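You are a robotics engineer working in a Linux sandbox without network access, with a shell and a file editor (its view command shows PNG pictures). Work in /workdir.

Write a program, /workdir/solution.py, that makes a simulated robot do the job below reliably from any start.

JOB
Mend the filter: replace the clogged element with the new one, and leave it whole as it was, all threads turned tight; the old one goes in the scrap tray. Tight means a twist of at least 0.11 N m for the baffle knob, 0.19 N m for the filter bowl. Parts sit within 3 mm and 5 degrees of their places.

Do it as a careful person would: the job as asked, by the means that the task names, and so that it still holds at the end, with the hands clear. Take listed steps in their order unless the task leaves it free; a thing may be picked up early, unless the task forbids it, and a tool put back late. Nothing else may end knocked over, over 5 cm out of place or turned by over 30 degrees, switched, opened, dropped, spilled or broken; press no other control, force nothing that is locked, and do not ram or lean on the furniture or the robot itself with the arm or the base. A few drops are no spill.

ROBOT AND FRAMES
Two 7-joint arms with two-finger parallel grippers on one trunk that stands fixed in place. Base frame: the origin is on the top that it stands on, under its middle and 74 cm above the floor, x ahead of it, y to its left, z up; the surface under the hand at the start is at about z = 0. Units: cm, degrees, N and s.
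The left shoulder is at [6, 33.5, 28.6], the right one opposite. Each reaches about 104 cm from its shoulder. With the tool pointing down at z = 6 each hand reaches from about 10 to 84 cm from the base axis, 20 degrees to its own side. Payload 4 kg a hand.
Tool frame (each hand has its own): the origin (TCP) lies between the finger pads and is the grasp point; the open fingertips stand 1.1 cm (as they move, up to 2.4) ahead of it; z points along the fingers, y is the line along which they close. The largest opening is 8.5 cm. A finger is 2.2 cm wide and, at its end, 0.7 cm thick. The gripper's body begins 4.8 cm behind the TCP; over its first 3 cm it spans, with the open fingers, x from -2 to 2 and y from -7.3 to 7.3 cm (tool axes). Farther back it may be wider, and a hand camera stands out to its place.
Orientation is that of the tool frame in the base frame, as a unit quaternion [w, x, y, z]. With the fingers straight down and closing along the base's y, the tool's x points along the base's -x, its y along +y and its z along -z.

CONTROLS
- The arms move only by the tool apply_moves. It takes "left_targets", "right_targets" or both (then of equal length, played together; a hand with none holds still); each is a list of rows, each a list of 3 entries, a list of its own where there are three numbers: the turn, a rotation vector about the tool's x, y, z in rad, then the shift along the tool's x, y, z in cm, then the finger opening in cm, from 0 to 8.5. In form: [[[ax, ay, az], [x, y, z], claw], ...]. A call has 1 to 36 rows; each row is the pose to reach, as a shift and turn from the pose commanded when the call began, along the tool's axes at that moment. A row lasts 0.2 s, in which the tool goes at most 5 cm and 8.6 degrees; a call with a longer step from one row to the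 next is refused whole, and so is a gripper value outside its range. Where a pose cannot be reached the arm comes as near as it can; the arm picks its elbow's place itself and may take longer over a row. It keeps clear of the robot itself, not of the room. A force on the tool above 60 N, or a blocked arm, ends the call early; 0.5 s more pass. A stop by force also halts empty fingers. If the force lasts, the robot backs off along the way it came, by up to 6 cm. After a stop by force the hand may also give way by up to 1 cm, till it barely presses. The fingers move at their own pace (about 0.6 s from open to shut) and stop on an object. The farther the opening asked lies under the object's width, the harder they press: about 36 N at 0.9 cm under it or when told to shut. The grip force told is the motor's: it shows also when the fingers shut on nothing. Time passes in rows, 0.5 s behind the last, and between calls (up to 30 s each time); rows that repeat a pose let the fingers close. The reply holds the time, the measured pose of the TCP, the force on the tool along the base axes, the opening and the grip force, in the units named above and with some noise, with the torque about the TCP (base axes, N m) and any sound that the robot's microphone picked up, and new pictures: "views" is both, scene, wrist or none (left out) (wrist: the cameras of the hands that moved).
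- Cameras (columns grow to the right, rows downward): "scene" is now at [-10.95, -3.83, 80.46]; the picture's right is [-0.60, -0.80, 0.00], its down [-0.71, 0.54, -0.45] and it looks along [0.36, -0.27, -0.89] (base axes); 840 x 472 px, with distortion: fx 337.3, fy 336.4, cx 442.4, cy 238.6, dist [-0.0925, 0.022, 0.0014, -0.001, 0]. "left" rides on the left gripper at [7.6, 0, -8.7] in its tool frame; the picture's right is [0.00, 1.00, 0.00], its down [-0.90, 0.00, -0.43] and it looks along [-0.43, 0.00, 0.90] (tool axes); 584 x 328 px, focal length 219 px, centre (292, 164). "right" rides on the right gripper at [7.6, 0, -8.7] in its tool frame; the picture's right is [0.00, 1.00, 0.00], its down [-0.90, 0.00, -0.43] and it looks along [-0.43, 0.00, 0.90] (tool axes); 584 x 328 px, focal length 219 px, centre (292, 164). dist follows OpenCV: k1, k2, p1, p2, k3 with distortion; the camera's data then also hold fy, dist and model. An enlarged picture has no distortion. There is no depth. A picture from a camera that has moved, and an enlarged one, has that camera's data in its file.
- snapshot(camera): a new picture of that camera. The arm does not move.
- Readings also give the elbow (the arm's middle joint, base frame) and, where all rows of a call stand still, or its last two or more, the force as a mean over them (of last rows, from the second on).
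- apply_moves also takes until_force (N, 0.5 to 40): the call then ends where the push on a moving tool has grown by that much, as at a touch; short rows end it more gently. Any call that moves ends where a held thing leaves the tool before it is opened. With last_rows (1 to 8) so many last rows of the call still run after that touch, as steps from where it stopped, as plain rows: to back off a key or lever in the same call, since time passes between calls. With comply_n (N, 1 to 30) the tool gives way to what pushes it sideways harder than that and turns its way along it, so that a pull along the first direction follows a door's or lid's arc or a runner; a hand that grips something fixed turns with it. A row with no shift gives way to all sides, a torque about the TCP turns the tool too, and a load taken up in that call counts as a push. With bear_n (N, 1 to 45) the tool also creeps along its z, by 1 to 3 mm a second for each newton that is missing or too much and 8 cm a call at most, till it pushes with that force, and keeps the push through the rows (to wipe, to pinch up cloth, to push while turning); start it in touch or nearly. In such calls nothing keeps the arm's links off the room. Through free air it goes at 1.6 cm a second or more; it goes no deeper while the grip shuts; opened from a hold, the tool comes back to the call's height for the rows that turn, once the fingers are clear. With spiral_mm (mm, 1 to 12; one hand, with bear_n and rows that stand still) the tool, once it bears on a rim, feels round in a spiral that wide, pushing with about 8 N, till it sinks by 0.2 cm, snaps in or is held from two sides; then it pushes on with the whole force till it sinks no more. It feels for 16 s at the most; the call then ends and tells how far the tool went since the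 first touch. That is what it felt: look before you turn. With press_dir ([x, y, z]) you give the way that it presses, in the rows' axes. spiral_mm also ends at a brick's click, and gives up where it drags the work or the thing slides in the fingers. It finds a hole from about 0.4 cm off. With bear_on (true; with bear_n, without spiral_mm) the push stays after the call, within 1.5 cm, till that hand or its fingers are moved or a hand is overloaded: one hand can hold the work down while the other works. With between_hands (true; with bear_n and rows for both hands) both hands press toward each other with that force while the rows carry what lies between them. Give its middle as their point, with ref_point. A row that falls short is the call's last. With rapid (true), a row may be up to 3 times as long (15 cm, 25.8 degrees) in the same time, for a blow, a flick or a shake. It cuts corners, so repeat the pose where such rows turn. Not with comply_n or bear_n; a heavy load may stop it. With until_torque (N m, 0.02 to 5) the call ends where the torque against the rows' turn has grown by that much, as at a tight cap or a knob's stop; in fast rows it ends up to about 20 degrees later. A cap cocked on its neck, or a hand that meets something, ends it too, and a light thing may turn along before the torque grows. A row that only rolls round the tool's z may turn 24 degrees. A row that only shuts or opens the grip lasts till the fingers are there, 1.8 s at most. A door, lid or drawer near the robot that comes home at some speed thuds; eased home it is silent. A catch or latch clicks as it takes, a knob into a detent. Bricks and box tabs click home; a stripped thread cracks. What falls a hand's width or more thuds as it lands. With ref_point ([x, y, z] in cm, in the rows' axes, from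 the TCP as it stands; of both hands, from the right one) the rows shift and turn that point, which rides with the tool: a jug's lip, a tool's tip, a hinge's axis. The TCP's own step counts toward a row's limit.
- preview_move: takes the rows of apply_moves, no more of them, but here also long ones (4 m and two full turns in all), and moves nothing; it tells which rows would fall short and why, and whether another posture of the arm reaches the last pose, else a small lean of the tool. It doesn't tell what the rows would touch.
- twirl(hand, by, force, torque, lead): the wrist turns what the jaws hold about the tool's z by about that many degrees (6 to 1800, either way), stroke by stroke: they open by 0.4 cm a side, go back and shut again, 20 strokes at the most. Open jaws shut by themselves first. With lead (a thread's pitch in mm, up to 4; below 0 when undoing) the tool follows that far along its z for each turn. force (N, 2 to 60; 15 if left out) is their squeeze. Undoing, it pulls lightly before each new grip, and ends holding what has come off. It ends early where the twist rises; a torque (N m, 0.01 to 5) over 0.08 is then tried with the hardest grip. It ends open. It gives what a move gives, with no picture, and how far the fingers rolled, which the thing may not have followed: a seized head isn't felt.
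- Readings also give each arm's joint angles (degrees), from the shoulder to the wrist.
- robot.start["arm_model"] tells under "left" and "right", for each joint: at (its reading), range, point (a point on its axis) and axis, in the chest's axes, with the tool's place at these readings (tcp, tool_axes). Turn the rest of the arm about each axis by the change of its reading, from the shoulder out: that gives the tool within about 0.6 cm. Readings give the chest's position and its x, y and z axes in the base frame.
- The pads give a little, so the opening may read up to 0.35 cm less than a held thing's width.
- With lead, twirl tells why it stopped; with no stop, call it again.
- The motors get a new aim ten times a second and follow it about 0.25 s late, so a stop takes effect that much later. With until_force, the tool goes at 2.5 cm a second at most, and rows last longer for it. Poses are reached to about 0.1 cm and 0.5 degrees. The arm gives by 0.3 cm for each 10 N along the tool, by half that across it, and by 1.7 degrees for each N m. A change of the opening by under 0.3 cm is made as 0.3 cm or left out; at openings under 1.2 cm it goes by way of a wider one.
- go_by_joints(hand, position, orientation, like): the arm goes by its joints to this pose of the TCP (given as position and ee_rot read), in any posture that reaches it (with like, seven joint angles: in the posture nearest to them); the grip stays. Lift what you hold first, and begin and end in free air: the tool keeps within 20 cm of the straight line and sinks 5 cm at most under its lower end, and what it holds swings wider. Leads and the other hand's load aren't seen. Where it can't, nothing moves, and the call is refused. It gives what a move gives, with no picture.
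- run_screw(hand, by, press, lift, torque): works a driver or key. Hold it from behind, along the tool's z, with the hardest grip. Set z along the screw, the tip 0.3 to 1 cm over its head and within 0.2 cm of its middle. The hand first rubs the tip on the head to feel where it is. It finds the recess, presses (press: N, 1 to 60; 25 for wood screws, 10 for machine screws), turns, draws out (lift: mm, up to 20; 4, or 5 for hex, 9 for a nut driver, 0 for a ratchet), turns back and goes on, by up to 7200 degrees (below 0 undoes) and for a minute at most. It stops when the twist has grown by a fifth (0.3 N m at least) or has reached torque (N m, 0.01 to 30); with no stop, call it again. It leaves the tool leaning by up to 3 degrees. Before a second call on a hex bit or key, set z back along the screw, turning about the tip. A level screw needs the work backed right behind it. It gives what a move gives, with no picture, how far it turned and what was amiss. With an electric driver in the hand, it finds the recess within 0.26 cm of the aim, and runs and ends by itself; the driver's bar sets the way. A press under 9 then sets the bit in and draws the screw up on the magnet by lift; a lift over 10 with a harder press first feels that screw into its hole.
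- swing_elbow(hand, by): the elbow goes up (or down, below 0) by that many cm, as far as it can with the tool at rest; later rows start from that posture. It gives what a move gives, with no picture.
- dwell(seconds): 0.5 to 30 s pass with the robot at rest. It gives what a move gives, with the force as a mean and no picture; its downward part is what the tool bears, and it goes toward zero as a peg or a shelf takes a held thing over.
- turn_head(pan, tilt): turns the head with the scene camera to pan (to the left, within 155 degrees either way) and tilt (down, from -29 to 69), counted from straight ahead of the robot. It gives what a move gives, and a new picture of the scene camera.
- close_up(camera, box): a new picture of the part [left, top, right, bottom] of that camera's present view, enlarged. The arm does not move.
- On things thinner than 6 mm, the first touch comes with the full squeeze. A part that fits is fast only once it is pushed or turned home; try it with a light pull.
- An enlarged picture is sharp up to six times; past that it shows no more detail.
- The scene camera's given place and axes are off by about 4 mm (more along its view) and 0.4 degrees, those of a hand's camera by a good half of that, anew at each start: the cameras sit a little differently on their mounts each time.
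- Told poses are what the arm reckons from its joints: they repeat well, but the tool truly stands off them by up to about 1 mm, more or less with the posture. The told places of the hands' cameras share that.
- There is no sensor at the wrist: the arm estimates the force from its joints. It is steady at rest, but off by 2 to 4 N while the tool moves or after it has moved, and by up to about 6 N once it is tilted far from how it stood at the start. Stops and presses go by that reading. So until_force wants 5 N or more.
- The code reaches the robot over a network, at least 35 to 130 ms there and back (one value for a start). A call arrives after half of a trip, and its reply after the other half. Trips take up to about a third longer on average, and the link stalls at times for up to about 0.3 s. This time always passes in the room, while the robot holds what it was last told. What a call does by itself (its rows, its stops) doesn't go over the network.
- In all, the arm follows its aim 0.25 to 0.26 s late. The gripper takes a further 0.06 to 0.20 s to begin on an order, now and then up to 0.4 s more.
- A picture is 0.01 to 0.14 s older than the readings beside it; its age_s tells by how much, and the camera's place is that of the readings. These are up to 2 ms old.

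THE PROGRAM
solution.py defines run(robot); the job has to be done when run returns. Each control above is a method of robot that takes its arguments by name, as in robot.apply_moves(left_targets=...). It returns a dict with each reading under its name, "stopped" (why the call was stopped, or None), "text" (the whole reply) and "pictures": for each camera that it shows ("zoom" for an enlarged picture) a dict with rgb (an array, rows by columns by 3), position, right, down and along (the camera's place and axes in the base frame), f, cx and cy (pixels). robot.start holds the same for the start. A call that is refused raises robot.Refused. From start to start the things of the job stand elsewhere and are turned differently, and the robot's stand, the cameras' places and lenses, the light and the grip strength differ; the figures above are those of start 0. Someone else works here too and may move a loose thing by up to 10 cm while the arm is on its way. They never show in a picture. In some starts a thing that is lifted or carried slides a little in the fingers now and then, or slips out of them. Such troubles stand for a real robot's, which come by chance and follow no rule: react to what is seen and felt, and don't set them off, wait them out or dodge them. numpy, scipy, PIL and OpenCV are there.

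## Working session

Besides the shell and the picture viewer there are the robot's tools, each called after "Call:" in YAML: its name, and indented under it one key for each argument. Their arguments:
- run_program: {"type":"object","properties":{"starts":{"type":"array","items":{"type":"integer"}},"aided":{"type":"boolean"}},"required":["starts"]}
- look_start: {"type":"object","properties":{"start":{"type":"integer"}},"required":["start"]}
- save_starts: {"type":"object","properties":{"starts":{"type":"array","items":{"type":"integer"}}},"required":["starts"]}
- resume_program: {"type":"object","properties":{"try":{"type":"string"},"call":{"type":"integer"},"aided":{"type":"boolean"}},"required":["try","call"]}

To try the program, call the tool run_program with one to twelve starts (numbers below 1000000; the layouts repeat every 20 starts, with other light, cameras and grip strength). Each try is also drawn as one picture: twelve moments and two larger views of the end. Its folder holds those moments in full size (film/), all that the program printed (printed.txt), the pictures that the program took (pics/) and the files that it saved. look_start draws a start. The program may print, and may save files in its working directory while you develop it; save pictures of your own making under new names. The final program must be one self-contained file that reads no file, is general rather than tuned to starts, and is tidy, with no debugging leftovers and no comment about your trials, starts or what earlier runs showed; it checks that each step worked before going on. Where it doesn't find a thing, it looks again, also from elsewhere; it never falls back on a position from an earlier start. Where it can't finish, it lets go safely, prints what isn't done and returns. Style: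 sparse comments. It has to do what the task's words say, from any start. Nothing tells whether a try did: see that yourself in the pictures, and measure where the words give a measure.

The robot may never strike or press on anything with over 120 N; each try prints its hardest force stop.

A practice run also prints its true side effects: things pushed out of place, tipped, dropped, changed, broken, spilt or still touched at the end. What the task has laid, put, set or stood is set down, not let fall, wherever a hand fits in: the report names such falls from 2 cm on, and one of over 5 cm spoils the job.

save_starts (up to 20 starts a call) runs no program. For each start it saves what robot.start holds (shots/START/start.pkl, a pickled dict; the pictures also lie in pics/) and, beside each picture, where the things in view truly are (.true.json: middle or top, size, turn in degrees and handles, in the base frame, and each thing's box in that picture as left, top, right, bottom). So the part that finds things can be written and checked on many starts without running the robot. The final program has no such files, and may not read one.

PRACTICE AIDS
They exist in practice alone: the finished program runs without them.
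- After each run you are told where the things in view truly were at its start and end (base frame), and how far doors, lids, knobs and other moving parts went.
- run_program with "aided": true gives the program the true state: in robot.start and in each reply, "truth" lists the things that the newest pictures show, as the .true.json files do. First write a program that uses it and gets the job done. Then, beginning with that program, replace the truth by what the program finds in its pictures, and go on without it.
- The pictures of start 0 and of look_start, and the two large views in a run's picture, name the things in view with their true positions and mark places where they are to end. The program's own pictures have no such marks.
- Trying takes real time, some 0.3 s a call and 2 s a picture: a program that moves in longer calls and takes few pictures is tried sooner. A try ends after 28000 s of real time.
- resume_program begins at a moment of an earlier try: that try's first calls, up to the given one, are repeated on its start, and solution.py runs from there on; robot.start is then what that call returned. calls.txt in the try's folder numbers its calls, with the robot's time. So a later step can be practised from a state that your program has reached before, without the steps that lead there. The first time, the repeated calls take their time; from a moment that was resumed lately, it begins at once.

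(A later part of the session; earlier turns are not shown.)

```bash
cd /workdir && ls && cat build.sh && wc -l src/*.py dev/solution_20of20.py && diff dev/ctl_v6.py src/ctl.py
```

```text
build.sh
dev
pics
runs
shots
solution.py
src
start0
#!/bin/bash
# build.sh [dev]
cd /workdir
cat src/vis.py src/ctl.py > solution.py
[ "$1" = dev ] && cat dev/logger.py $2 >> solution.py
python3 -m pyflakes solution.py 2>/dev/null | head; python3 -c "import ast;ast.parse(open('solution.py').read())"; wc -l solution.py
   942 src/ctl.py
   412 src/vis.py
  1354 dev/solution_20of20.py
  2708 total
754c754
<             if arm.move(arm.aim.raised(2.5), step=0.3, until_force=40):
---
>             if arm.move(arm.aim.raised(2.5), step=0.3, until_force=40) and not arm.follows_pull():
```

```bash
cd /workdir && sed -n 1,700p src/ctl.py
```

```text
def attitude(yaw, lean):
    return Rotation.from_euler('ZY', [yaw, 180 + lean], degrees=True).as_matrix()


def upright_lean(axis):
    """The lean of the tool that stands up a load with this axis in the tool frame."""
    return np.degrees(np.arctan2(axis[0], -axis[2]))


def tip_depth(lean):
    """How far the lower corner of a fingertip lies under the TCP."""
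    return TIPS * np.cos(np.radians(lean)) + 1.1 * abs(np.sin(np.radians(lean)))


class Aim(NamedTuple):
    """A pose of the tool and an opening. The yaw is not wrapped; a positive lean raises the hand's camera."""
    x: float
    y: float
    z: float
    yaw: float
    lean: float
    grip: float

    @property
    def point(self):
        return np.array(self[:3])

    @property
    def rotation(self):
        return attitude(self.yaw, self.lean)

    def but(self, **changes):
        return self._replace(**changes)

    def raised(self, height):
        return self.but(z=self.z + height)

    def swung(self, angle, axis):
        """Turned about the upright line through a point."""
        arm = (self.point[:2] - axis) @ [1, 1j] * np.exp(1j * np.radians(angle))
        return self.but(x=axis[0] + arm.real, y=axis[1] + arm.imag, yaw=self.yaw + angle)


class Arm:
    """Moves one hand through aims given in the base frame, and minds what it holds."""

    def __init__(self, robot, hand):
        self.robot, self.hand = robot, hand
        self.side = 1 if hand == 'left' else -1
        self.shoulder = np.array([6.0, 33.5 * self.side, 28.6])
        self.reading = robot.start
        self.sounds = ''
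        self.load = None  # the part carried
        self.hold = None  # its pose in the tool frame
        self.facing = defaultdict(float)  # how far each part has been turned; for the load, less the tool's yaw
        self.sync(8.5)

    def read(self, name):
        return np.array(self.reading[f'{self.hand}_{name}'], float)

    @property
    def position(self):
        return self.read('position')

    @property
    def rotation(self):
        return Rotation.from_quat(np.roll(self.read('ee_rot'), -1)).as_matrix()

    @property
    def gripping(self):
        return self.read('finger_force') > 6

    @property
    def load_pose(self):
        return Pose(self.position + self.rotation @ self.hold.foot, self.rotation @ self.hold.axis)

    def note_load(self, part, pose):
        between_pads = self.rotation * [1, 0, 1]
        if not self.load:
            self.facing[part] -= self.aim.yaw
        self.load = part
        self.hold = Pose((pose.foot - self.position) @ between_pads, unit(pose.axis @ between_pads))
        if part.reversible and self.hold.axis[2] > 0:
            self.hold = Pose(self.hold.point(part.height), -self.hold.axis)

    def note_empty(self):
        if self.load:
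            self.facing[self.load] += self.aim.yaw
        self.load = None

    def middle_yaw(self, point):
        """The yaw that leaves the last joint near the middle of its range."""
        return np.degrees(np.arctan2(point[1] - self.shoulder[1], point[0] - self.shoulder[0])) + 170 * self.side

    def sync(self, grip):
        """Take the measured pose for the commanded one."""
        self.commanded = rotation = self.rotation
        yaw = np.degrees(np.arctan2(-rotation[0, 1], rotation[1, 1]))
        leaned = attitude(yaw, 0).T @ rotation
        rough = self.middle_yaw(self.position) - self.side * self.read('joint angles')[6]
        yaw += 360 * round((rough - yaw) / 360)
        self.aim = Aim(*self.position, yaw, np.degrees(np.arctan2(leaned[0, 2], leaned[2, 2])), grip)

    def path(self, aims, step, turn):
        rows, start = [], self.aim
        for aim in aims:
            change = np.subtract(aim, start)
            only_rolls = not change[[0, 1, 2, 4]].any() and aim.lean == 0
            most_turn = max(turn, 23) if only_rolls else turn
            count = int(np.ceil(max(np.linalg.norm(change[:3]) / step, np.hypot(*change[3:5]) / most_turn, 1)))
            rows += [Aim(*row[:5], aim.grip) for row in np.linspace(start, aim, count + 1)[1:]]
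            start = aim
        return rows

    def targets(self, rows):
        return {f'{self.hand}_targets': [[Rotation.from_matrix(self.commanded.T @ row.rotation).as_rotvec().tolist(),
                                          ((row.point - self.aim.point) @ self.commanded).tolist(),
                                          float(row.grip)] for row in rows]}

    def reaches(self, aims):
        return 'fall short' not in self.robot.preview_move(**self.targets(self.path(aims, 15, 45)))['text']

    def move(self, *aims, step=4.5, **options):
        """Go through the aims. Returns whether the move was stopped."""
        rows = self.path(aims, step, 8)
        while rows:
            batch, rows = rows[:36], rows[36:]
            self.reading = reply = self.robot.apply_moves(**self.targets(batch), views='none', **options)
            self.sounds += ' '.join(line for line in reply['text'].splitlines() if 'heard' in line)
            self.aim, self.commanded = batch[-1], batch[-1].rotation
            if reply['stopped'] or 'short' in reply['text'] or 'bear_n' in options:
                self.sync(self.aim.grip)
                break
        if self.load and not self.gripping:
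            self.note_empty()
            raise Retry('it slipped out of the fingers')
        return bool(self.reading['stopped'])

    def go(self, *aims, **options):
        """A move through free air, which has to arrive. A small miss is made good."""
        goal = aims[-1]
        stopped = self.move(*aims, **options)
        if not stopped and 0.25 < np.linalg.norm(self.position - goal.point) < 2:
            self.sync(goal.grip)
            stopped = self.move(goal, **options)
        if stopped or not self.is_at(goal):
            raise Retry('the hand did not get there')

    def is_at(self, aim):
        turn = Rotation.from_matrix(self.rotation.T @ aim.rotation).magnitude()
        return np.linalg.norm(self.position - aim.point) < 1 and turn < np.radians(8)

    def lower(self, goal, force, step, due=-np.inf):
        """Go down to the goal or to a touch, and tell whether there was one.

        A touch above the height where one is due counts only if it repeats.
        """
        touches = []
        while self.move(goal, step=step, until_force=force):
            z = self.position[2]
            if z < due or len(touches) > 3 or any(abs(z - earlier) < 0.25 for earlier in touches):
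                return True
            touches.append(z)
            self.move(goal.but(z=z + 0.5))
        return False

    def follows_pull(self):
        """Whether what is gripped comes along with a light pull."""
        z = self.position[2]
        self.move(self.aim.but(z=z + 0.35))
        return self.position[2] - z > 0.18

    def go_by_joints(self, aim, like):
        quaternion = np.roll(Rotation.from_matrix(aim.rotation).as_quat(), 1)
        self.reading = self.robot.go_by_joints(hand=self.hand, position=aim.point.tolist(),
                                               orientation=quaternion.tolist(), like=like)
        self.sync(self.aim.grip)

    def gaps(self, aim, columns):
        """For discs that stand for the hand and its load: their sideways gaps to upright columns, and their heights."""
        half = aim.grip / 2
        finger = [(-0.65, half + 0.4, TIPS, 0.6), (0.65, half + 0.4, TIPS, 0.6), (0, half + 1.1, -1, 1.3),
                  (0, half / 2 + 3.4, -3.5, 1.9)]
        discs = [(x, side * y, z, r) for x, y, z, r in finger for side in (-1, 1)]
        discs += [(0, 0, -5, 2), (0, 0, -8, 4.2), (0, 0, -16, 4.8), (0, 0, -24, 4.8), (0, 0, -31, 5),
                  (7.6, 0, -7.2, 3), (5, 0, -15, 4.8)]
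        normals = [UP] * len(discs)
        if self.load:
            discs += [(*self.hold.point(z), self.load.radius) for z in np.linspace(0, self.load.top, 3)]
            normals += [self.hold.axis] * 3
        discs, slopes = np.array(discs), apart(normals @ aim.rotation.T, [0, 0])[:, None]
        centres, radii = aim.point + discs[:, :3] @ aim.rotation.T, discs[:, 3:]
        return cdist(centres[:, :2], columns[:, :2]) - radii, centres[:, 2:] - radii * slopes

    def room(self, aim, columns):
        beside, heights = self.gaps(aim, columns)
        return np.maximum(beside, heights - columns[:, 2]).min()


def frame(picture, points):
    """The box of a picture that holds these points."""
    local = (points - picture['position']) @ np.transpose([picture[axis] for axis in ('right', 'down', 'along')])
    pixels = [picture['cx'], picture['cy']] + picture['f'] * local[:, :2] / np.maximum(local[:, 2:], 1)
    return np.clip([pixels.min(0), pixels.max(0)], 0, np.shape(picture['rgb'])[1::-1]).astype(int).ravel().tolist()


class Eyes:
    """The head's camera and that of the working hand."""

    def __init__(self, arm):
        self.arm, self.robot = arm, arm.robot
        self.first_picture, self.first_tool = self.robot.start['pictures'][arm.hand], (arm.position, arm.rotation)
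        self.shift = np.zeros(3)  # of the hand's camera from its told place, in tool axes
        self.bench_box = self.scene_table = self.hand_table = None

    def face_bench(self):
        picture = self.robot.turn_head(pan=0, tilt=66)['pictures']['scene']
        self.bench_box = frame(picture, grid([-12, 52], [-36, 36], [0]))

    def scene(self):
        picture = self.robot.close_up(camera='scene', box=self.bench_box)['pictures']['zoom']
        view = View(picture, table=self.scene_table)
        self.scene_table = view.table
        return view

    def wide(self):
        picture = self.robot.snapshot(camera=self.arm.hand)['pictures'][self.arm.hand]
        view = View(picture, self.arm.rotation @ self.shift, self.hand_table)
        self.hand_table = view.table
        return view

    def close(self, points):
        position, rotation = self.first_tool
        box = frame(self.first_picture, position + (points - self.arm.position) @ self.arm.rotation @ rotation.T)
        picture = self.robot.close_up(camera=self.arm.hand, box=box)['pictures']['zoom']
        return View(picture, self.arm.rotation @ self.shift, self.hand_table)


class Bench:
    """What stands on the table, as far as the pictures have shown it."""
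    XS, YS = np.arange(-12, 66), np.arange(-48, 49)
    CELLS = grid(XS, YS)
    AREA = grid(np.arange(-12, 54, 0.4), np.arange(-44, 40, 0.4))

    def __init__(self):
        self.bare = np.zeros(len(self.CELLS), bool)  # in the newest pictures
        self.charted = self.bare.copy()  # once seen bare, or under a known thing
        self.axis, self.heading = None, None  # of the filter
        self.stack = {part: part.seat for part in (OLD, KNOB, BOWL, GUARD)}
        self.loose = {}
        self.tray, self.tray_seen = None, False

    @property
    def top(self):
        return max([STUD_TOP] + [foot + part.top for part, foot in self.stack.items()])

    def depth(self, cells):
        """For each cell, how far inside the given ones it lies."""
        return ndimage.distance_transform_edt(cells.reshape(len(self.XS), -1)).ravel()

    def find_plate(self):
        self.heading = min(range(0, 180, 5), key=lambda heading:
                           self.charted[outside(self.CELLS, self.axis, heading, FILTER_BASE[0]) < 0].mean())

    def floor(self, xy, margin=0.0):
        """The height of what a thing at these points rests on: the table, the tray or the filter's base."""
        heights = [box[2] * (outside(xy, self.axis, self.heading, box) < margin) for box in FILTER_BASE]
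        return np.max(heights + ([TRAY_FLOOR * (self.tray.outside(xy) < 0)] if self.tray else []), 0)

    def bears(self, part, xy):
        """Whether the part can rest at these points. Only an element finds room on the filter's head."""
        return (self.floor(xy, 0.6 * part.radius) < 1) | part.reversible

    def spot(self, part, pose):
        xy = pose.point(part.height / 2)[:2]
        return np.r_[xy, self.floor(xy)]

    def around(self, part):
        return cdist(self.CELLS, outline(part, self.loose[part])[:, :2]).min(1) < 3

    def in_tray(self, part):
        pose = self.loose.get(part)
        return bool(self.tray and pose and self.tray.outside(pose.point(part.height / 2)[:2]) < -1)

    def chart(self, views):
        self.bare = np.zeros_like(self.bare)
        for view in views:
            table = view.sample(view.mask('table'), on_level(self.CELLS, 0))
            table *= apart(self.CELLS, view.eye) < 1.6 * view.eye[2]
            self.bare |= ndimage.median_filter(table.reshape(len(self.XS), -1), 3).ravel() > 0.5
        self.charted |= self.bare

    def update(self, views):
        """Take in new pictures, the most exact one first, and follow things that have been moved."""
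        self.chart(views)
        tray = next((tray for tray in (find_tray(view, self.AREA) for view in views) if tray.score > 0.72), None)
        self.tray, self.tray_seen = tray or self.tray, tray is not None
        if self.tray_seen:
            self.charted |= tray.outside(self.CELLS) < 2.5
        for part, pose in self.loose.items():
            if self.bare[apart(self.CELLS, pose.point(part.height / 2)).argmin()] and not self.in_tray(part):
                self.loose[part] = next((guess for guess in self.guesses(part, views, pose) if guess.score > 0.5), pose)

    def guesses(self, part, views, known):
        """Likely poses of a loose part, the best first. The filter's base has look-alikes, so it comes last."""
        last_seen = known.foot if known else self.axis
        area = self.AREA[(apart(self.AREA, self.axis) < 33) | (apart(self.AREA, last_seen) < 12)]
        taken = [np.zeros(2), self.axis] + [pose.foot[:2] for other, pose in self.loose.items() if other is not part]
        area = area[cdist(area, taken).min(1) > 2.5]
        area = area[self.bears(part, area)]
        spots, on_base = np.c_[area, self.floor(area)], self.floor(area, 0.3) > TRAY_FLOOR
        found = []
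        for view, (chosen, doubt) in product(views, ((~on_base, 0), (on_base, 0.25))):
            for pose in find_patches(view, part, spots[chosen], part.rests[:2]) if chosen.any() else []:
                pose.score -= doubt + (0.015 * min(apart(pose.foot, known.foot), 20) if known else 0)
                found.append(pose)
        found.sort(key=lambda pose: -pose.score)
        middles = [pose.point(part.height / 2) for pose in found]
        return [pose for k, pose in enumerate(found) if all(apart(middles[k], other) > 3 for other in middles[:k])]

    def columns(self, without=None):
        """Tops of upright columns that the hand has to keep off. What is not known is taken to be tall."""
        unknown = self.depth(~self.charted)
        heights = np.minimum(5 + 2 * unknown, 27) * (unknown > 0)
        heights[(apart(self.CELLS, [0, 0]) < 10) & (heights > 0)] = 3.5
        for cells in [self.floor(self.CELLS, 2.5) > 0] + [self.around(part) for part in self.loose]:
< truncated lines 329-409 >
...yaw - WORK_YAW) / 60 + crowding + 20 * repeats

        def unfolded(aim):
            return np.linalg.norm(aim.point - 31 * aim.rotation[:, 2] - self.arm.shoulder) > 27
        aims = [aim for aim in aims if unfolded(aim) and abs(aim.yaw - self.arm.middle_yaw(aim)) < 155]
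        aims.sort(key=cost)
        return next((aim for aim in aims[:20] + aims[20:200:3]
                     if self.arm.reaches(self.route(aim.raised(10)) + [aim] + sequel(aim))), None)

    def over_filter(self, z, yaw=WORK_YAW):
        return Aim(*self.bench.axis, z, yaw, 0, self.arm.aim.grip)

    def lookouts(self):
        grip = self.arm.aim.grip
        return ([self.over_filter(30, yaw) for yaw in (-240, -60)]
                + [Aim(x, y, 32, -180, 0, grip) for x, y in ((30, 0), (24, 16), (32, -18))])

    def take_posture(self):
        """Give the arm the posture that leaves its wrist free to roll."""
        arm = self.arm
        arm.move(arm.aim.but(z=max(arm.aim.z, 30)), arm.aim.but(x=np.clip(arm.aim.x, 25, 38), z=42))
        for place in ((36, -14, 40), (24, -16, 38), (30, -6, 42), (40, -20, 42)):
            try:
                return arm.go_by_joints(Aim(*place, WORK_YAW, 0, arm.aim.grip), like=[10, 10, -30, 90, 8, 80, -20])
            except self.robot.Refused:
                continue
        raise Retry('the arm cannot take its working posture')

    def measure_stroke(self):
        middle = self.arm.middle_yaw(self.bench.axis)
        approach = self.route(self.over_filter(18))

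        def limit(way):
            for span in range(160, 20, -20):
                roll = [self.over_filter(z, middle + way * (span + 10)) for z in (18, 10)]
                if self.arm.reaches(approach + roll):
                    return middle + way * span
            return middle + way * 20
        return limit(-1), limit(1)

    def free_wrist(self):
        """Find how far the wrist can roll over the filter. A leaned move may have cramped the posture."""
        self.stroke = self.measure_stroke()
        if np.ptp(self.stroke) < 250:
            self.take_posture()
            self.stroke = self.measure_stroke()

    # Looking

    def survey(self):
        views = [self.eyes.wide(), self.eyes.scene()]
        self.bench.update(views)
        return views

    def prepare(self):
        left = Arm(self.robot, 'left')
        aside = Aim(36, 42, 41, left.middle_yaw((36, 42)) - min(left.read('joint angles')[6], 140), 0, 8.5)
        left.move(left.aim.but(z=max(left.aim.z, 36)), aside)
        self.take_posture()
        self.eyes.face_bench()
        scene = self.eyes.scene()
        self.bench.chart([scene])
        ahead = self.bench.AREA[self.bench.AREA[:, 0] > 6]
        rough, score = find_filter(scene, ahead)
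        places = [rough] * bool(score > 0.3) + [(24, -4), (24, 10), (30, -14)]
        for place in places:
            self.arm.go(Aim(*place, 32, -240, 0, 8.5))
            view = self.eyes.wide()
            self.bench.chart([view])
            self.bench.axis, score = find_filter(view, ahead)
            if score > 0.3 and self.calibrate():
                break
        else:
            raise Unfinished('the filter cannot be found')
        self.bench.find_plate()
        guesses = self.bench.guesses(NEW, self.survey() + [view, scene], None)
        if guesses:
            self.bench.loose[NEW] = guesses[0]
        self.height_error = np.clip((self.height_on_filter(GUARD) or GUARD.seat) - GUARD.seat, -0.25, 0.25)

    def calibrate(self):
        """Sight the guard from opposite sides. That gives the filter's axis and the hand camera's true place."""
        arm, foot = self.arm, np.r_[self.bench.axis, GUARD.seat]
        matrix, values = [0.05 * np.eye(5)[2:]], [np.zeros(3)]
        for yaw in (-240, -60):
            aim = Aim(*foot[:2], GUARD.seat + GUARD.top + HOVER, yaw, 0, 8.5)
            arm.go(aim.but(z=arm.aim.z, yaw=arm.aim.yaw), aim.but(z=arm.aim.z), aim)
            guess = Pose(foot, UP)
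            view = self.eyes.close(outline(GUARD, guess, 1.8))
            ray, across = unit(guess.point(GUARD.top) - view.eye), view.axes[0]
            slides = [(across, 1.6, 0.08, 0), (np.cross(ray, across), 1.6, 0.08, 0), (ray, 1, 0.25, 0)]
            pose = fit(view, GUARD, guess, slides)
            if not shows(view, GUARD, pose):
                arm.go(aim.but(z=32))
                return False
            trust = np.eye(3) - 0.75 * np.outer(ray, ray)
            matrix.append(trust @ np.c_[-X, -Y, arm.rotation])
            values.append(trust @ (GUARD.seat * UP - pose.foot))
            foot = np.r_[pose.foot[:2], GUARD.seat]
        solution = np.linalg.lstsq(np.concatenate(matrix), np.concatenate(values), rcond=None)[0]
        self.bench.axis, self.eyes.shift = solution[:2], solution[2:]
        return True

    def height_on_filter(self, part):
        """The height of the part's foot on the filter, or None if it isn't there."""
        self.travel(self.over_filter(max(part.seat + part.top, STUD_TOP - 1) + HOVER).but(grip=part.width + 2.2))
        guess = Pose(np.r_[self.bench.axis, part.seat + 0.7], UP)
        view = self.eyes.close(outline(part, guess, 1.2))
        pose = fit(view, part, guess, [(UP, 1.1, 0.06, 0), (view.axes[0], 0.2, 0.06, 0)])
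        return pose.foot[2] - self.height_error if shows(view, part, pose) else None

    def hover_aim(self, part, pose):
        """Just over a part and posed for the grip or, where there is no room for that, higher and off the trunk."""
        spot, grip = self.bench.spot(part, pose), self.grip_aim(part, pose)
        z = spot[2] + part.top + HOVER
        if grip and self.arm.room(grip.but(z=z), self.bench.columns()) > 0.5:
            return grip.but(z=z)
        x, y = unit(spot[:2]) * max(apart(spot, [0, 0]), 16)
        return self.route(Aim(x, y, z + 6, WORK_YAW, 0, part.width + 2.2))[-2]

    def locate(self, part):
        """Find a loose part and end hovering over it."""
        known = self.bench.loose.get(part)
        hover = known and self.hover_aim(part, known)
        for vantage in ([hover.but(z=max(hover.z, z)) for z in (16, 22)] if known else []) + self.lookouts():
            self.travel(vantage)
            guesses = self.bench.guesses(part, self.survey(), known)
            likely = [guess for guess in guesses if guess.score > 0.6 * guesses[0].score] + [known] * bool(known)
            for guess in likely[:3]:
                pose = self.examine(part, guess)
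                if pose:
                    return pose
        self.bench.loose.pop(part, None)
        raise Unfinished(f'the {part.name} cannot be found')

    def examine(self, part, guess):
        """Look closely at a place. Returns the part's pose if it is there."""
        known = self.bench.loose.copy()
        for _ in range(3):
            self.bench.loose[part] = guess
            try:
                self.travel(self.hover_aim(part, guess))
            except Retry:
                break
            ends = Pose(guess.point(-1.5), guess.axis), Pose(guess.point(1.5), guess.axis)
            view = self.eyes.close(np.concatenate([outline(part, end, 2.5) for end in ends]))
            pose = fit_resting(view, part, guess, self.bench.spot(part, guess)[2])
            if not pose or not self.bench.bears(part, pose.point(part.height / 2)[:2]):
                break
            if apart(pose.point(part.height / 2), guess.point(part.height / 2)) < 1:
                self.bench.loose[part] = pose
                return pose
            guess = pose
        self.bench.loose = known
        return None

    def inspect_load(self):
        """See how the part now lies in the fingers, between which it can slide and pivot."""
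        arm, part = self.arm, self.arm.load
        expected, (forward, across, along) = arm.load_pose, arm.rotation.T
        points = outline(part, expected, 1.0)
        view = self.eyes.close(np.r_[points, points - 2 * UP])
        stiff = part.height ** -0.5
        slides = [(forward, 0.9, 0.09, 0.2 * stiff), (along, 3, 0.12, 0.005), (across, 0, 0.06, 0)]
        pose = fit(view, part, expected, slides, [(across, 20, 4, 0.01 * stiff)], sides=False)
        slid = np.linalg.norm(pose.point(part.height) - expected.point(part.height)) > 0.3
        if pose.score > 0.33 and (slid or pose.axis @ expected.axis < np.cos(np.radians(4))):
            arm.note_load(part, pose)

    # Taking and putting down

    def attitudes(self, lean=0.0):
        return product(range(-330, 91, 15), np.unique(np.clip(lean + np.array([0, -12, 12, -25, 25]), *LEANS)))

    def grip_aim(self, part, pose):
        point = self.bench.spot(part, pose) + part.grip_height * UP
        aims = [Aim(*point, yaw, lean, part.width + 2.2) for yaw, lean in self.attitudes()]
        return self.choose(aims, lambda aim: abs(aim.lean), part)

    def righting_aim(self, part, pose):
        """A grip on a fallen part, leaned toward its top so that the wrist can then stand it up."""
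        aims, shifts = [], (0, -0.2, 0.2) if part.height > part.radius else (0,)
        floor = self.bench.spot(part, pose)[2]
        yaws = pose.heading + grid(range(-540, 181, 180), (0, -25, 25)).sum(1) if pose.lying else range(-330, 91, 30)
        for yaw, lean, shift in product(yaws, (-40, -35, -25, -12, 0, 12, 25, 40, 50), shifts):
            waist, along = pose.point(part.waist + shift * part.height), attitude(yaw, lean)[:, 2]
            back = max(1, (waist[2] - floor - tip_depth(lean) - 0.15) / along[2])
            aims.append(Aim(*(waist - back * along), yaw, lean, 2 * part.radius + 2.2))

        def misfit(aim):
            axis = pose.axis @ aim.rotation
            lean = upright_lean(-axis if part.reversible and axis[2] > 0 else axis)
            short = 0 if part is OLD else max(lean - LEANS[1], LEANS[0] - lean, 0)
            off_waist = apart(aim.point + aim.rotation[:, 2], pose.point(part.waist))
            return short + 30 * (short > part.steady - 3) + abs(aim.lean) / 3 + 40 * abs(axis[1]) + 5 * off_waist
        return self.choose(aims, misfit, part)

    def placing(self, spot, yaw, lean):
        """The aim that rests the load on a spot."""
        rotation = attitude(yaw, lean)
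        held = Pose(rotation @ self.arm.hold.foot, rotation @ self.arm.hold.axis)
        foot = resting(self.arm.load, spot, held.tilt, held.heading).foot
        return Aim(*(foot - held.foot), yaw, lean, self.arm.aim.grip)

    def plan_placing(self, spots):
        """The spot and aim that stand the load up or, if the wrist cannot lean that far, lay it ready for that."""
        part, best, next_leans = self.arm.load, upright_lean(self.arm.hold.axis), []
        if not LEANS[0] - part.steady < best < LEANS[1] + part.steady:
            next_leans = [LEANS[0] + 5 if best > 0 else LEANS[1] - 10] * (part is not OLD)
            best -= part.rests[1] * np.sign(best)
        ranks = {self.placing(spot, *way): rank for rank, spot in enumerate(spots) for way in self.attitudes(best)}
        goal = self.choose(ranks, lambda aim: abs(aim.lean - best) + 6 * ranks[aim],
                           sequel=lambda aim: [aim.but(lean=lean) for lean in next_leans])
        if not goal:
            raise Retry('there is no place for it within reach')
        return spots[ranks[goal]], goal

    def reach_down(self, goal):
        self.arm.go(goal.but(z=self.arm.aim.z))
        if self.arm.lower(goal, force=6, step=0.5) or not self.arm.is_at(goal):
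            raise Retry('the fingers cannot get down to it')

    def check_grip(self, part):
        if not (self.arm.gripping and part.width - 0.5 < self.arm.read('gripper_width') < 2 * part.radius + 0.15):
            raise Retry('the fingers did not close on it')

    def grasp(self, part, pose):
        self.arm.move(self.arm.aim.but(grip=part.squeeze))
        self.check_grip(part)
        self.arm.note_load(part, pose)

    def let_go(self, part):
        arm = self.arm
        arm.note_empty()
        eased = arm.aim.but(z=arm.position[2])
        width = max(part.width, arm.read('gripper_width') * arm.gripping)
        arm.move(eased, eased.but(grip=min(width + 1.2, 8.5)))

    def shove(self, part, pose):
        """Slide a part into the open with the shut fingertips. Returns whether there was a way to."""
        spot, columns = self.bench.spot(part, pose), self.bench.columns(part)
        ends = {}
        for turn, yaw, lean in product(range(0, 360, 180 if pose.lying else 45), range(-330, 91, 30), (-30, 0, 20, 40)):
            way, along = attitude(pose.heading + turn, 0)[:, 0], attitude(yaw, lean)[:, 2]
            behind = spot - (max(part.top / 2, part.radius) + 2) * way - TIPS * along * [1, 1, 0]
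            if way @ along > -0.1 and apart(columns, spot + 7 * way).min() > part.radius + 0.5:
                start = Aim(*behind + (tip_depth(lean) + 0.3) * UP, yaw, lean, 0)
                ends[start] = Aim(*start.point + 9 * way, yaw, lean, 0)
        start = self.choose(ends, lambda aim: abs(aim.lean) / 3, part, lambda aim: [ends[aim]])
        if not start or self.arm.room(start, columns) < 0:
            return False
        self.tried.append(start)
        self.travel(start.raised(2 * part.radius + 3))
        self.reach_down(start)
        self.arm.move(ends[start], step=0.5, until_force=12)
        self.arm.move(start)
        return True

    def pick_up(self, part):
        arm, bench = self.arm, self.bench
        pose = self.locate(part)
        fallen = pose.tilt > 10
        goal = (self.righting_aim if fallen else self.grip_aim)(part, pose)
        tight = not goal or (fallen and arm.room(goal, bench.columns(part)) < -0.2)
        if tight or sum(apart(goal, aim) < 3 for aim in self.tried) > 1:
            if part is OLD and bench.in_tray(part):
                raise Unfinished('the clogged element is wedged in the tray')
            if self.shove(part, pose) or not goal:
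                raise Retry('the fingers had no room round it')
        self.tried.append(goal)
        if fallen or apart(goal, arm.aim) > 1.5 or goal[3:] != arm.aim[3:]:
            self.travel(goal.but(z=bench.spot(part, pose)[2] + max(part.top, 2 * part.radius) + HOVER))
        self.reach_down(goal)
        self.grasp(part, pose)
        if arm.lower(arm.aim.raised(3), force=15, step=0.5):
            self.let_go(part)
            raise Retry('it cannot be lifted')
        self.tried.clear()
        bench.charted |= bench.around(part)
        del bench.loose[part]
        self.inspect_load()

    def set_down(self, spots):
        """Lower the load onto one of the spots till it rests, let go and rise clear of it."""
        arm, part = self.arm, self.arm.load
        spot, goal = self.plan_placing(spots)
        self.tried.append(goal)
        self.travel(goal.raised(3.5))
        self.inspect_load()
        goal = self.placing(spot, goal.yaw, goal.lean)
        lowest = spot[2] + tip_depth(goal.lean) - 0.2
        due = max(goal.z, lowest) + 0.5
```

```bash
cd /workdir && sed -n 325,412p src/ctl.py
```

```text
        unknown = self.depth(~self.charted)
        heights = np.minimum(5 + 2 * unknown, 27) * (unknown > 0)
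        heights[(apart(self.CELLS, [0, 0]) < 10) & (heights > 0)] = 3.5
        for cells in [self.floor(self.CELLS, 2.5) > 0] + [self.around(part) for part in self.loose]:
            heights[cells] = 0
        heights = np.maximum(heights, self.floor(self.CELLS, 0.3))
        columns = [np.c_[self.CELLS, heights][heights > TRAY_FLOOR], [[*self.axis, STUD_TOP]]]
        columns += [outline(part, Pose(np.r_[self.axis, foot], UP)) for part, foot in self.stack.items()]
        columns += [outline(part, pose) for part, pose in self.loose.items() if part is not without]
        if self.tray:
            columns.append(on_level(self.AREA[np.abs(self.tray.outside(self.AREA) + 0.2) < 0.2], TRAY_SIZE[2]))
        return np.concatenate(columns)

    def free_spots(self, shoulder, count):
        """Roomy spots near the filter where the hand can stand upright, the best first."""
        room = np.maximum(self.depth(self.bare), np.minimum(0.7 * self.depth(self.charted), 5))
        for part, pose in self.loose.items():
            room = np.minimum(room, apart(self.CELLS, pose.point(part.height / 2)) - part.radius)
        if self.tray:
            room = np.minimum(room, self.tray.outside(self.CELLS))
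        distance = apart(self.CELLS, self.axis)
        free = (room >= 4.5) & (distance > 11) & (self.CELLS[:, 0] > 11)
        free &= (apart(self.CELLS, [0, 0]) > 19) & (apart(self.CELLS, shoulder) > 30)
        merit = np.minimum(room, 8) - 0.15 * distance - 0.2 * np.maximum(distance - 18, 0)
        spots = []
        while free.any() and len(spots) < count:
            spots.append(np.r_[self.CELLS[free][merit[free].argmax()], 0.0])
            free &= apart(self.CELLS, spots[-1]) > 6
        return spots


class Job:
    def __init__(self, robot):
        self.robot = robot
        self.arm = Arm(robot, 'right')
        self.eyes = Eyes(self.arm)
        self.bench = Bench()
        self.stroke = None  # least and greatest yaw for turning a part on the filter
        self.height_error = 0.0  # of what the hand's camera measures on the filter
        self.tried = []  # aims tried since the last one that worked

    # Getting about

    def route(self, goal, low=False):
        """Up, across and down to the goal, over whatever stands between. A low route rises only where it has to."""
        start, columns = self.arm.aim, self.bench.columns()
        length = max(apart(start, goal) / 2, np.hypot(start.yaw - goal.yaw, start.lean - goal.lean) / 12)
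        aims = [Aim(*aim) for aim in np.linspace(start, goal, 2 + int(length))]

        def least(aim):
            beside, heights = self.arm.gaps(aim, columns)
            return min(aim.z + 2 + ((beside < 1.5 + low / 2) * columns[:, 2] - heights).max(), 34)
        needed = np.array([least(aim) if length > 1 else 0 for aim in aims])
        needed = np.maximum(needed[:-1], needed[1:]).clip(min(start.z, goal.z))
        if low:
            levels = np.minimum(np.maximum.accumulate(needed), np.maximum.accumulate(needed[::-1])[::-1]).round(1)
        else:
            levels = np.full(len(needed), max(start.z, goal.z, *needed))
        route = []
        for z, legs in groupby(range(len(levels)), levels.item):
            legs = list(legs)
            route += [aims[legs[0]].but(z=z), aims[legs[-1] + 1].but(z=z)]
        return route + [goal]

    def travel(self, goal):
        """Go to the goal. A load is carried low and slowly."""
        route, step = (self.route(goal, low=True), 2) if self.arm.load else (self.route(goal), 4.5)
        if self.arm.room(goal, self.bench.columns()) > 0.5:
            self.arm.go(*route, step=step)
        else:
            self.arm.go(*route[:-1], step=step)
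            self.reach_down(goal)

    def choose(self, aims, misfit, without=None, sequel=lambda aim: []):
        """Of these low aims the best that can be reached, with the aims that follow it; None if there is none.

        A good one is roomy, has a small misfit and is near the usual yaw.
        """
        columns = self.bench.columns(without)

        def cost(aim):
            room = min(self.arm.room(each, columns) for each in [aim] + sequel(aim))
            crowding = -6 * min(room, 1.8) - 20 * min(room, 0.3)
            repeats = sum(apart(aim, old) < 1.5 and abs((aim.yaw - old.yaw + 90) % 180 - 90) < 20 for old in self.tried)
            return misfit(aim) / 4 + abs(aim.yaw - WORK_YAW) / 60 + crowding + 20 * repeats

        def unfolded(aim):
            return np.linalg.norm(aim.point - 31 * aim.rotation[:, 2] - self.arm.shoulder) > 27
```

```bash
cd /workdir && sed -n 700,942p src/ctl.py
```

```text
        due = max(goal.z, lowest) + 0.5
        arm.go(goal.but(z=arm.aim.z))
        arm.lower(goal.but(z=max(goal.z - 0.8, lowest)), force=5, step=0.25, due=due)
        if arm.position[2] > due + 0.5:
            raise Retry('something is in the way under it')
        self.tried.clear()
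        held = arm.load_pose
        self.let_go(part)
        self.bench.loose[part] = resting(part, spot, 0 if held.tilt < 60 else part.rests[1], held.heading)
        arm.go(arm.aim.but(z=spot[2] + part.top + HOVER), step=1.5)

    def park(self, part):
        self.survey()
        self.set_down(self.bench.free_spots(self.arm.shoulder, 6))
        if not self.examine(part, self.bench.loose[part]):
            self.locate(part)

    def scrap(self, part):
        bench = self.bench
        for vantage in ([self.plan_placing([bench.tray.spot])[1].raised(8)] if bench.tray else []) + self.lookouts():
            self.travel(vantage)
            self.survey()
            if bench.tray_seen:
                break
        else:
            raise Unfinished('the scrap tray cannot be found')
        self.set_down([bench.tray.spot])
        self.locate(part)
        if not bench.in_tray(part):
            raise Retry('it is not in the tray')

    # Work on the filter

    def regrip(self, part, foot, yaw):
        """Open a little, roll to the yaw on the filter's axis, and grip again."""
        arm = self.arm
        eased = arm.aim.but(z=arm.position[2])
        centred = self.over_filter(foot + part.grip_height, eased.yaw).but(grip=part.width + 1.2)
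        arm.move(eased, eased.but(grip=centred.grip))
        arm.go(centred, centred.but(yaw=yaw))
        arm.move(arm.aim.but(grip=part.squeeze))
        self.check_grip(part)

    def take_off(self, part):
        arm, bench = self.arm, self.bench
        foot = bench.stack[part]
        yaw = self.stroke[0] if part.pitch else WORK_YAW
        hover = self.over_filter(bench.top + HOVER, yaw).but(grip=part.width + 2.2)
        self.travel(hover)
        self.reach_down(hover.but(z=foot + part.grip_height))
        if part.pitch:
            self.unscrew(part)
        else:
            self.grasp(part, Pose(np.r_[bench.axis, foot], UP))
            if arm.move(arm.aim.raised(2.5), step=0.3, until_force=40) and not arm.follows_pull():
                self.let_go(part)
                raise Retry('it does not come off')
        del bench.stack[part]
        arm.go(arm.aim.raised(bench.top + 2.5 - arm.load_pose.foot[2]), step=1.2)
        self.inspect_load()

    def unscrew(self, part):
        arm, (low, high) = self.arm, self.stroke
        rise = part.pitch * (high - low) / 360
        for foot in np.arange(self.bench.stack[part], part.seat + part.play + 4 * part.pitch, rise):
            foot = min(foot, part.seat + part.play + 0.1)
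            self.regrip(part, foot, low)
            gripped = arm.aim
            arm.move(gripped.but(yaw=high))
            if arm.follows_pull() and not arm.move(arm.aim.raised(0.8), step=0.15, until_force=7):
                arm.note_load(part, Pose(np.r_[self.bench.axis, foot + arm.position[2] - gripped.z], UP))
                return
        raise Retry('it does not come unscrewed')

    def put_on(self, part):
        """Lower the load over the stud or what is on it, till it rests there."""
        arm, bench = self.arm, self.bench
        turn = (180 - arm.facing[part] - WORK_YAW) % 360 - 180 if part is GUARD else 0
        yaw = np.clip(WORK_YAW + turn, *self.stroke)
        self.travel(self.placing(np.r_[bench.axis, bench.top + 2.5], yaw, upright_lean(arm.hold.axis)))
        self.inspect_load()
        poised = self.placing(np.r_[bench.axis, bench.top + 0.6], yaw, upright_lean(arm.hold.axis))
        arm.go(poised.but(z=arm.aim.z), poised, step=1)
        x, y = 2 * poised.point[:2] - arm.position[:2]
        seated = poised.but(x=x, y=y).raised(part.seat - bench.top - 0.6)
        due = seated.z + part.play + (0.25 if part.pitch else 0.2 * part.height)
        arm.move(seated.but(z=poised.z))
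        for _ in range(3):
            arm.lower(seated.raised(-0.5), force=5, step=0.2, due=due)
            if arm.position[2] < due:
                bench.stack[part] = part.seat + part.play
                return
            arm.move(arm.aim, arm.aim, bear_n=8, spiral_mm=4, press_dir=(-UP @ arm.commanded).tolist())
            seated = seated.but(x=arm.aim.x, y=arm.aim.y)
        raise Retry('it does not go on')

    def screw_on(self, part):
        """Turn the part down, stroke by stroke, till the twists' excess over tight adds up to more than noise."""
        arm, (low, high) = self.arm, self.stroke
        axis, pressed = arm.load_pose.foot[:2], arm.aim.raised(-0.2)
        first_stroke = [pressed.swung(-angle, axis) for angle in np.arange(8, pressed.yaw - low, 8)]
        arm.move(pressed, *first_stroke, until_torque=0.35)
        turned, excess = pressed.yaw - arm.aim.yaw, 0
        self.let_go(part)
        while turned < 360 * (part.play / part.pitch + 8):
            self.regrip(part, part.seat + max(0, part.play + part.pitch * (1 - turned / 360)), high)
            pressed = arm.aim.raised(-0.2)
            if not excess:
                arm.move(pressed, pressed.but(yaw=low + 21), until_torque=0.3)
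            excess = max(0, excess + min(self.feel_twist(part, pressed) - part.tight, 0.2))
            turned += high - arm.aim.yaw
            if excess > 0.3:
                return
        raise Retry('it does not turn tight')

    def feel_twist(self, part, aim):
        """Turn a little farther and let go. The drop in torque is the twist, free of the reading's offset."""
        arm = self.arm
        arm.move(*[aim.but(yaw=arm.aim.yaw - angle) for angle in (0, 7, 14, 21)])
        loaded = arm.read('wrist_torque')[2]
        self.let_go(part)
        return loaded - arm.read('wrist_torque')[2]

    def snap_on(self, part):
        """Press the guard home with the shut fingertips, beside the bowl's drain."""
        arm, bench = self.arm, self.bench
        self.let_go(part)
        if 'snap' in arm.sounds:
            return
        above = self.over_filter(bench.top + TIPS + 2.5, arm.aim.yaw)
        x, y = bench.axis + 1.7 * above.rotation[:2, 1]
        tips = above.but(x=x, y=y, grip=0)
        arm.go(arm.aim.but(z=above.z), above, above.but(grip=0), tips, step=2)
        home = tips.but(z=part.seat + part.top + TIPS)
        arm.lower(home, force=6, step=0.3, due=home.z + 0.6)
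        while 'snap' not in arm.sounds and arm.read('wrist_force')[2] < 42 and arm.aim.z > home.z - 1.8:
            arm.move(tips.but(z=arm.aim.z - 0.25))
        arm.go(tips)
        if 'snap' not in arm.sounds:
            hover = above.but(grip=part.width + 2.2)
            arm.go(hover)
            self.reach_down(hover.but(z=part.seat + part.grip_height))
            self.regrip(part, part.seat, hover.yaw)
            loose = arm.follows_pull()
            self.let_go(part)
            if loose:
                raise Retry('it has not snapped on')

    def mount(self, part):
        if abs(upright_lean(self.arm.hold.axis)) > 20:
            self.park(part)
            raise Retry('it was askew in the fingers')
        self.free_wrist()
        self.arm.sounds = ''
        self.put_on(part)
        if part.pitch:
            self.screw_on(part)
        elif part is GUARD:
            self.snap_on(part)
        else:
            self.let_go(part)
        foot = self.height_on_filter(part)
        if foot is None or foot > part.seat + 0.25:
            raise Retry('it is not on its seat')
        self.bench.stack[part] = part.seat

    def handle(self, part, action):
        """Take the part from wherever it is and do the action with it, trying again after a trouble."""
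        troubled = False
        for _ in range(18):
            try:
                if troubled:
                    self.recover(part)
                if not self.arm.load:
                    self.free_wrist()
                    (self.take_off if part in self.bench.stack else self.pick_up)(part)
                return action(part)
            except (Retry, self.robot.Refused) as trouble:
                print(f'The {part.name}: {trouble}.')
                troubled = True
        raise Unfinished(f'the {part.name} keeps giving trouble')

    def recover(self, part):
        """Back off, and see where the part is."""
        arm, bench = self.arm, self.bench
        distance = apart(arm.position, bench.axis)
        if arm.load:
            bench.stack.pop(part, None)
            arm.move(arm.aim.raised(max(2, (bench.top if distance < 4 else 3) + 2.5 - arm.load_pose.foot[2])), step=1.2)
            return self.inspect_load()
        self.let_go(part)
        arm.move(arm.aim.but(z=max(arm.aim.z, part.seat * (distance < 4) + part.top + HOVER + 1.5)), step=1.5)
        if part not in bench.stack:
            bench.loose.setdefault(part, Pose(arm.position * [1, 1, 0], UP))
        if distance < 10 and (part is GUARD or GUARD not in bench.stack):
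            bench.stack.pop(part, None)
            foot = self.height_on_filter(part)
            if foot is not None:
                bench.stack[part] = foot
            if foot is not None or part in bench.loose and apart(bench.loose[part].foot, bench.axis) < 4:
                bench.loose.pop(part, None)

    def still_scrapped(self):
        self.travel(self.over_filter(28))
        self.survey()
        return self.bench.in_tray(OLD)

    def withdraw(self):
        """Stand a held part on the table, and lift the hand clear."""
        for _ in range(3):
            try:
                if self.arm.load:
                    part = self.arm.load
                    self.recover(part)
                    self.park(part)
                clear = self.arm.aim.but(grip=min(self.arm.read('gripper_width') + 1.2, 8.5))
                self.arm.move(clear, clear.but(z=max(clear.z, 28)))
                return
            except (Retry, Unfinished, self.robot.Refused) as trouble:
                print(f'While letting go: {trouble}.')


def run(robot):
    job = Job(robot)
    steps = [('take off', GUARD, job.park), ('unscrew', BOWL, job.park), ('unscrew', KNOB, job.park),
             ('take out', OLD, job.scrap), ('put in', NEW, job.mount), ('screw on', KNOB, job.mount),
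             ('screw on', BOWL, job.mount), ('put back', GUARD, job.mount), ('scrap', OLD, job.scrap)]
    try:
        job.prepare()
        while steps:
            verb, part, action = steps[0]
            try:
                if verb != 'scrap' or not job.still_scrapped():
                    job.handle(part, action)
            except Unfinished:
                # Losing the old element is no reason to leave the filter in pieces.
                if verb != 'take out' or part in job.bench.stack or job.arm.load:
                    raise
            del steps[0]
        print('The filter is mended.')
    except (Retry, Unfinished, robot.Refused) as reason:
        print(f'Stopped: {reason}. Not done:', ', '.join(f'{verb} the {part.name}' for verb, part, _ in steps) + '.')
    job.withdraw()
```

```bash
cd /workdir && sed -n 1,130p src/vis.py; cat dev/drop2.py; cat dev/v.sh; ls runs | tail -30
```

```text
"""Replace the clogged element of a compressed-air filter. Units: cm, degrees, N, N m."""
from collections import defaultdict
from dataclasses import dataclass
from itertools import groupby, product
from typing import NamedTuple

import cv2
import numpy as np
from scipy import ndimage
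from scipy.spatial.distance import cdist
from scipy.spatial.transform import Rotation

X, Y, UP = np.eye(3)


@dataclass(frozen=True)
class Part:
    """A solid of revolution. Circles are (radius, height above its foot)."""
    name: str
    colour: str
    hull: tuple
    edges: tuple        # circles with their kind: rim of a top or foot, hole in one, line on the wall
    width: float        # where the fingers hold it
    squeeze: float      # opening asked
    grip_height: float  # of the TCP above its foot
    seat: float         # height of its foot in the whole filter
    play: float = 0.0   # how far above its seat it rests before it is fastened
    pitch: float = 0.0
    tight: float = 0.0
    rests: tuple = (0, 90)  # tilts at which it can rest on the table
    steady: float = 16.0    # tilt from which it falls back on its foot
    reversible: bool = False

    @property
    def radius(self):
        return max(r for r, _ in self.hull)

    @property
    def height(self):
        return max(z for _, z in self.hull)

    @property
    def top(self):
        return max(z for _, z, _ in self.edges)

    @property
    def waist(self):
        return np.mean([z for r, z in self.hull if r == self.radius])


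GUARD = Part('guard', 'dark', ((2.85, 0.0), (2.85, 8.3)),
             ((2.7, 8.4, 'top'), (0.99, 8.4, 'top hole'), (2.85, 8.1, 'wall'), (2.85, 0.0, 'foot'),
              (2.55, 0.0, 'foot hole')),
             width=5.7, squeeze=4.6, grip_height=5.7, seat=4.6, play=0.2, rests=(0, 90, 180))
BOWL = Part('bowl', 'clear', ((2.45, 0.0), (2.45, 7.6)),
            ((2.3, 7.68, 'top'), (0.27, 9.17, 'top hole'), (2.45, 7.3, 'wall'), (2.45, 0.0, 'foot')),
            width=4.9, squeeze=3.8, grip_height=5.7, seat=4.6, play=0.4, pitch=0.2, tight=0.19)
KNOB = Part('knob', 'orange', ((1.7, 0.0), (1.7, 0.35), (1.3, 1.6)),
            ((1.7, 0.0, 'foot'), (1.7, 0.35, 'wall'), (1.24, 1.48, 'top star'), (0.32, 1.58, 'top hole'),
             (0.32, 0.0, 'foot hole')),
            width=2.6, squeeze=1.6, grip_height=2.85, seat=9.6, play=0.6, pitch=0.1, tight=0.11,
            rests=(0, 108, 180), steady=48)
OLD, NEW = (Part(name, colour, ((1.4, 0.0), (1.4, 3.6)),
                 ((1.4, 3.6, 'top'), (0.35, 3.6, 'top hole'), (1.4, 0.0, 'foot'), (0.35, 0.0, 'foot hole')),
                 width=2.8, squeeze=2.5, grip_height=3.8, seat=6.0, steady=22, reversible=True)
            for name, colour in (('clogged element', 'brown'), ('new element', 'white')))
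STUD_TOP = 10.7
FILTER_BASE = (15.0, 7.5, 0.5), (14.0, 2.6, 3.8), (6.4, 6.4, 4.6)  # boxes: plate, ports, head
TRAY_SIZE = np.array([12.0, 9.0, 2.8])
TRAY_FLOOR = 0.4
TIPS = 2.4  # how far the fingertips reach past the TCP
HOVER = 4.4  # TCP height above a part that is looked at
WORK_YAW = -150.0
LEANS = -40, 60  # within which the hand and its camera stay off the table


class Retry(Exception):
    """A step went wrong; a new look and another try may mend it."""


class Unfinished(Exception):
    """The job cannot be taken further."""


def unit(v):
    return v / (np.linalg.norm(v, axis=-1, keepdims=True) + 1e-9)


def dot(a, b):
    return (a * b).sum(-1, keepdims=True)


def ramp(value, low, high):
    return np.clip((value - low) / (high - low), 0, 1)


def grid(*axes):
    return np.stack(np.meshgrid(*axes, indexing='ij'), -1).reshape(-1, len(axes))


def on_level(xy, z):
    return np.c_[xy, np.full(len(xy), z)]


def apart(a, b):
    """Distance as seen from above."""
    return np.linalg.norm(np.asarray(a)[..., :2] - np.asarray(b)[..., :2], axis=-1)


def outside(xy, middle, heading, size):
    """How far these points lie outside a rectangle."""
    local = (xy - middle) @ [1, 1j] / np.exp(1j * np.radians(heading))
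    return np.maximum(np.abs(local.real) - size[0] / 2, np.abs(local.imag) - size[1] / 2)


class View:
    """An undistorted picture. Its colours are log ratios to the colour of the table."""

    def __init__(self, picture, shift=0.0, table=None):
        self.eye = np.array(picture['position'], float) + shift
        self.axes = np.array([picture['right'], picture['down'], picture['along']], float)
        self.f = picture['f']
        self.centre = np.array([picture['cx'], picture['cy']]) - 0.5
        log = np.log(cv2.GaussianBlur(np.asarray(picture['rgb'], np.float32), (0, 0), 0.8) + 6)
        self.colours = np.dstack([log[..., 0] - log[..., 1], log[..., 1] - log[..., 2], log.mean(2)])
        if table is None:
            table = np.nanmedian(self.sample(self.colours, grid(np.arange(10, 38), np.arange(-24, 25), [0]), np.nan), 0)
        self.table = np.asarray(table, np.float32)
        self.colours -= self.table
        self.scale = 1.0  # pixels per cm at the thing looked at
_rng = np.random.default_rng(int(_time.time() * 1000) % 100000)
_carries = [(p, k) for p in (GUARD, BOWL, KNOB) for k in (0, 1)] + [(OLD, 0), (NEW, 1)]
_plan = {_carries[i]: _rng.uniform(3, 32) for i in _rng.choice(8, 2, replace=False)}
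_log('PLAN', {(p.name, k): round(d) for (p, k), d in _plan.items()})
_state = dict(phase=0, gone=0.0)
_move, _handle2 = Arm.move, Job.handle
def _h2(s, part, action):
    _state.update(phase=int(action.__name__ == 'mount'), gone=0.0)
    return _handle2(s, part, action)
def _m(s, *aims, step=4.5, **options):
    key = (s.load, _state['phase'])
    if key in _plan and not options:
        last = s.aim
        rows = s.path(aims, step, 8)
        for k, row in enumerate(rows):
            _state['gone'] += np.linalg.norm(row.point - last.point); last = row
            if _state['gone'] > _plan[key]:
                del _plan[key]
                _log('DROP', s.load.name, row.point)
                rows = rows[:k] + [r.but(grip=s.load.width + 1.5) for r in (row, row, row)]
                return _move(s, *rows)
    return _move(s, *aims, step=step, **options)
Arm.move, Job.handle = _m, _h2
#!/bin/bash
# v.sh run from to [filter-out regex]
sed -n "$2,$3p" /workdir/runs/$1/log.txt | grep -v "preview\|TRAY\|snapshot\|survey/scene${4:+\\|$4}" | sed 's/  */ /g; s/\[ /[/g; s/ \]/]/g; s/ j7=\S*//; s/stopped in row.*/STOP/; s/ Tz=\S*//; s/stops so far.*//; s/ moved=\[[^]]*\]//; s/{.camera.*//; s/{.until_force.*}//' | cut -c1-${W:-165}
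021_start379
022_start400
022_start401
022_start402
022_start403
022_start404
022_start405
022_start406
022_start407
022_start408
022_start409
023_start410
023_start411
023_start412
023_start413
023_start414
023_start415
023_start416
023_start417
023_start418
023_start419
024_start414
025_start383
025_start386
025_start387
025_start390
025_start392
025_start394
025_start397
025_start398
```

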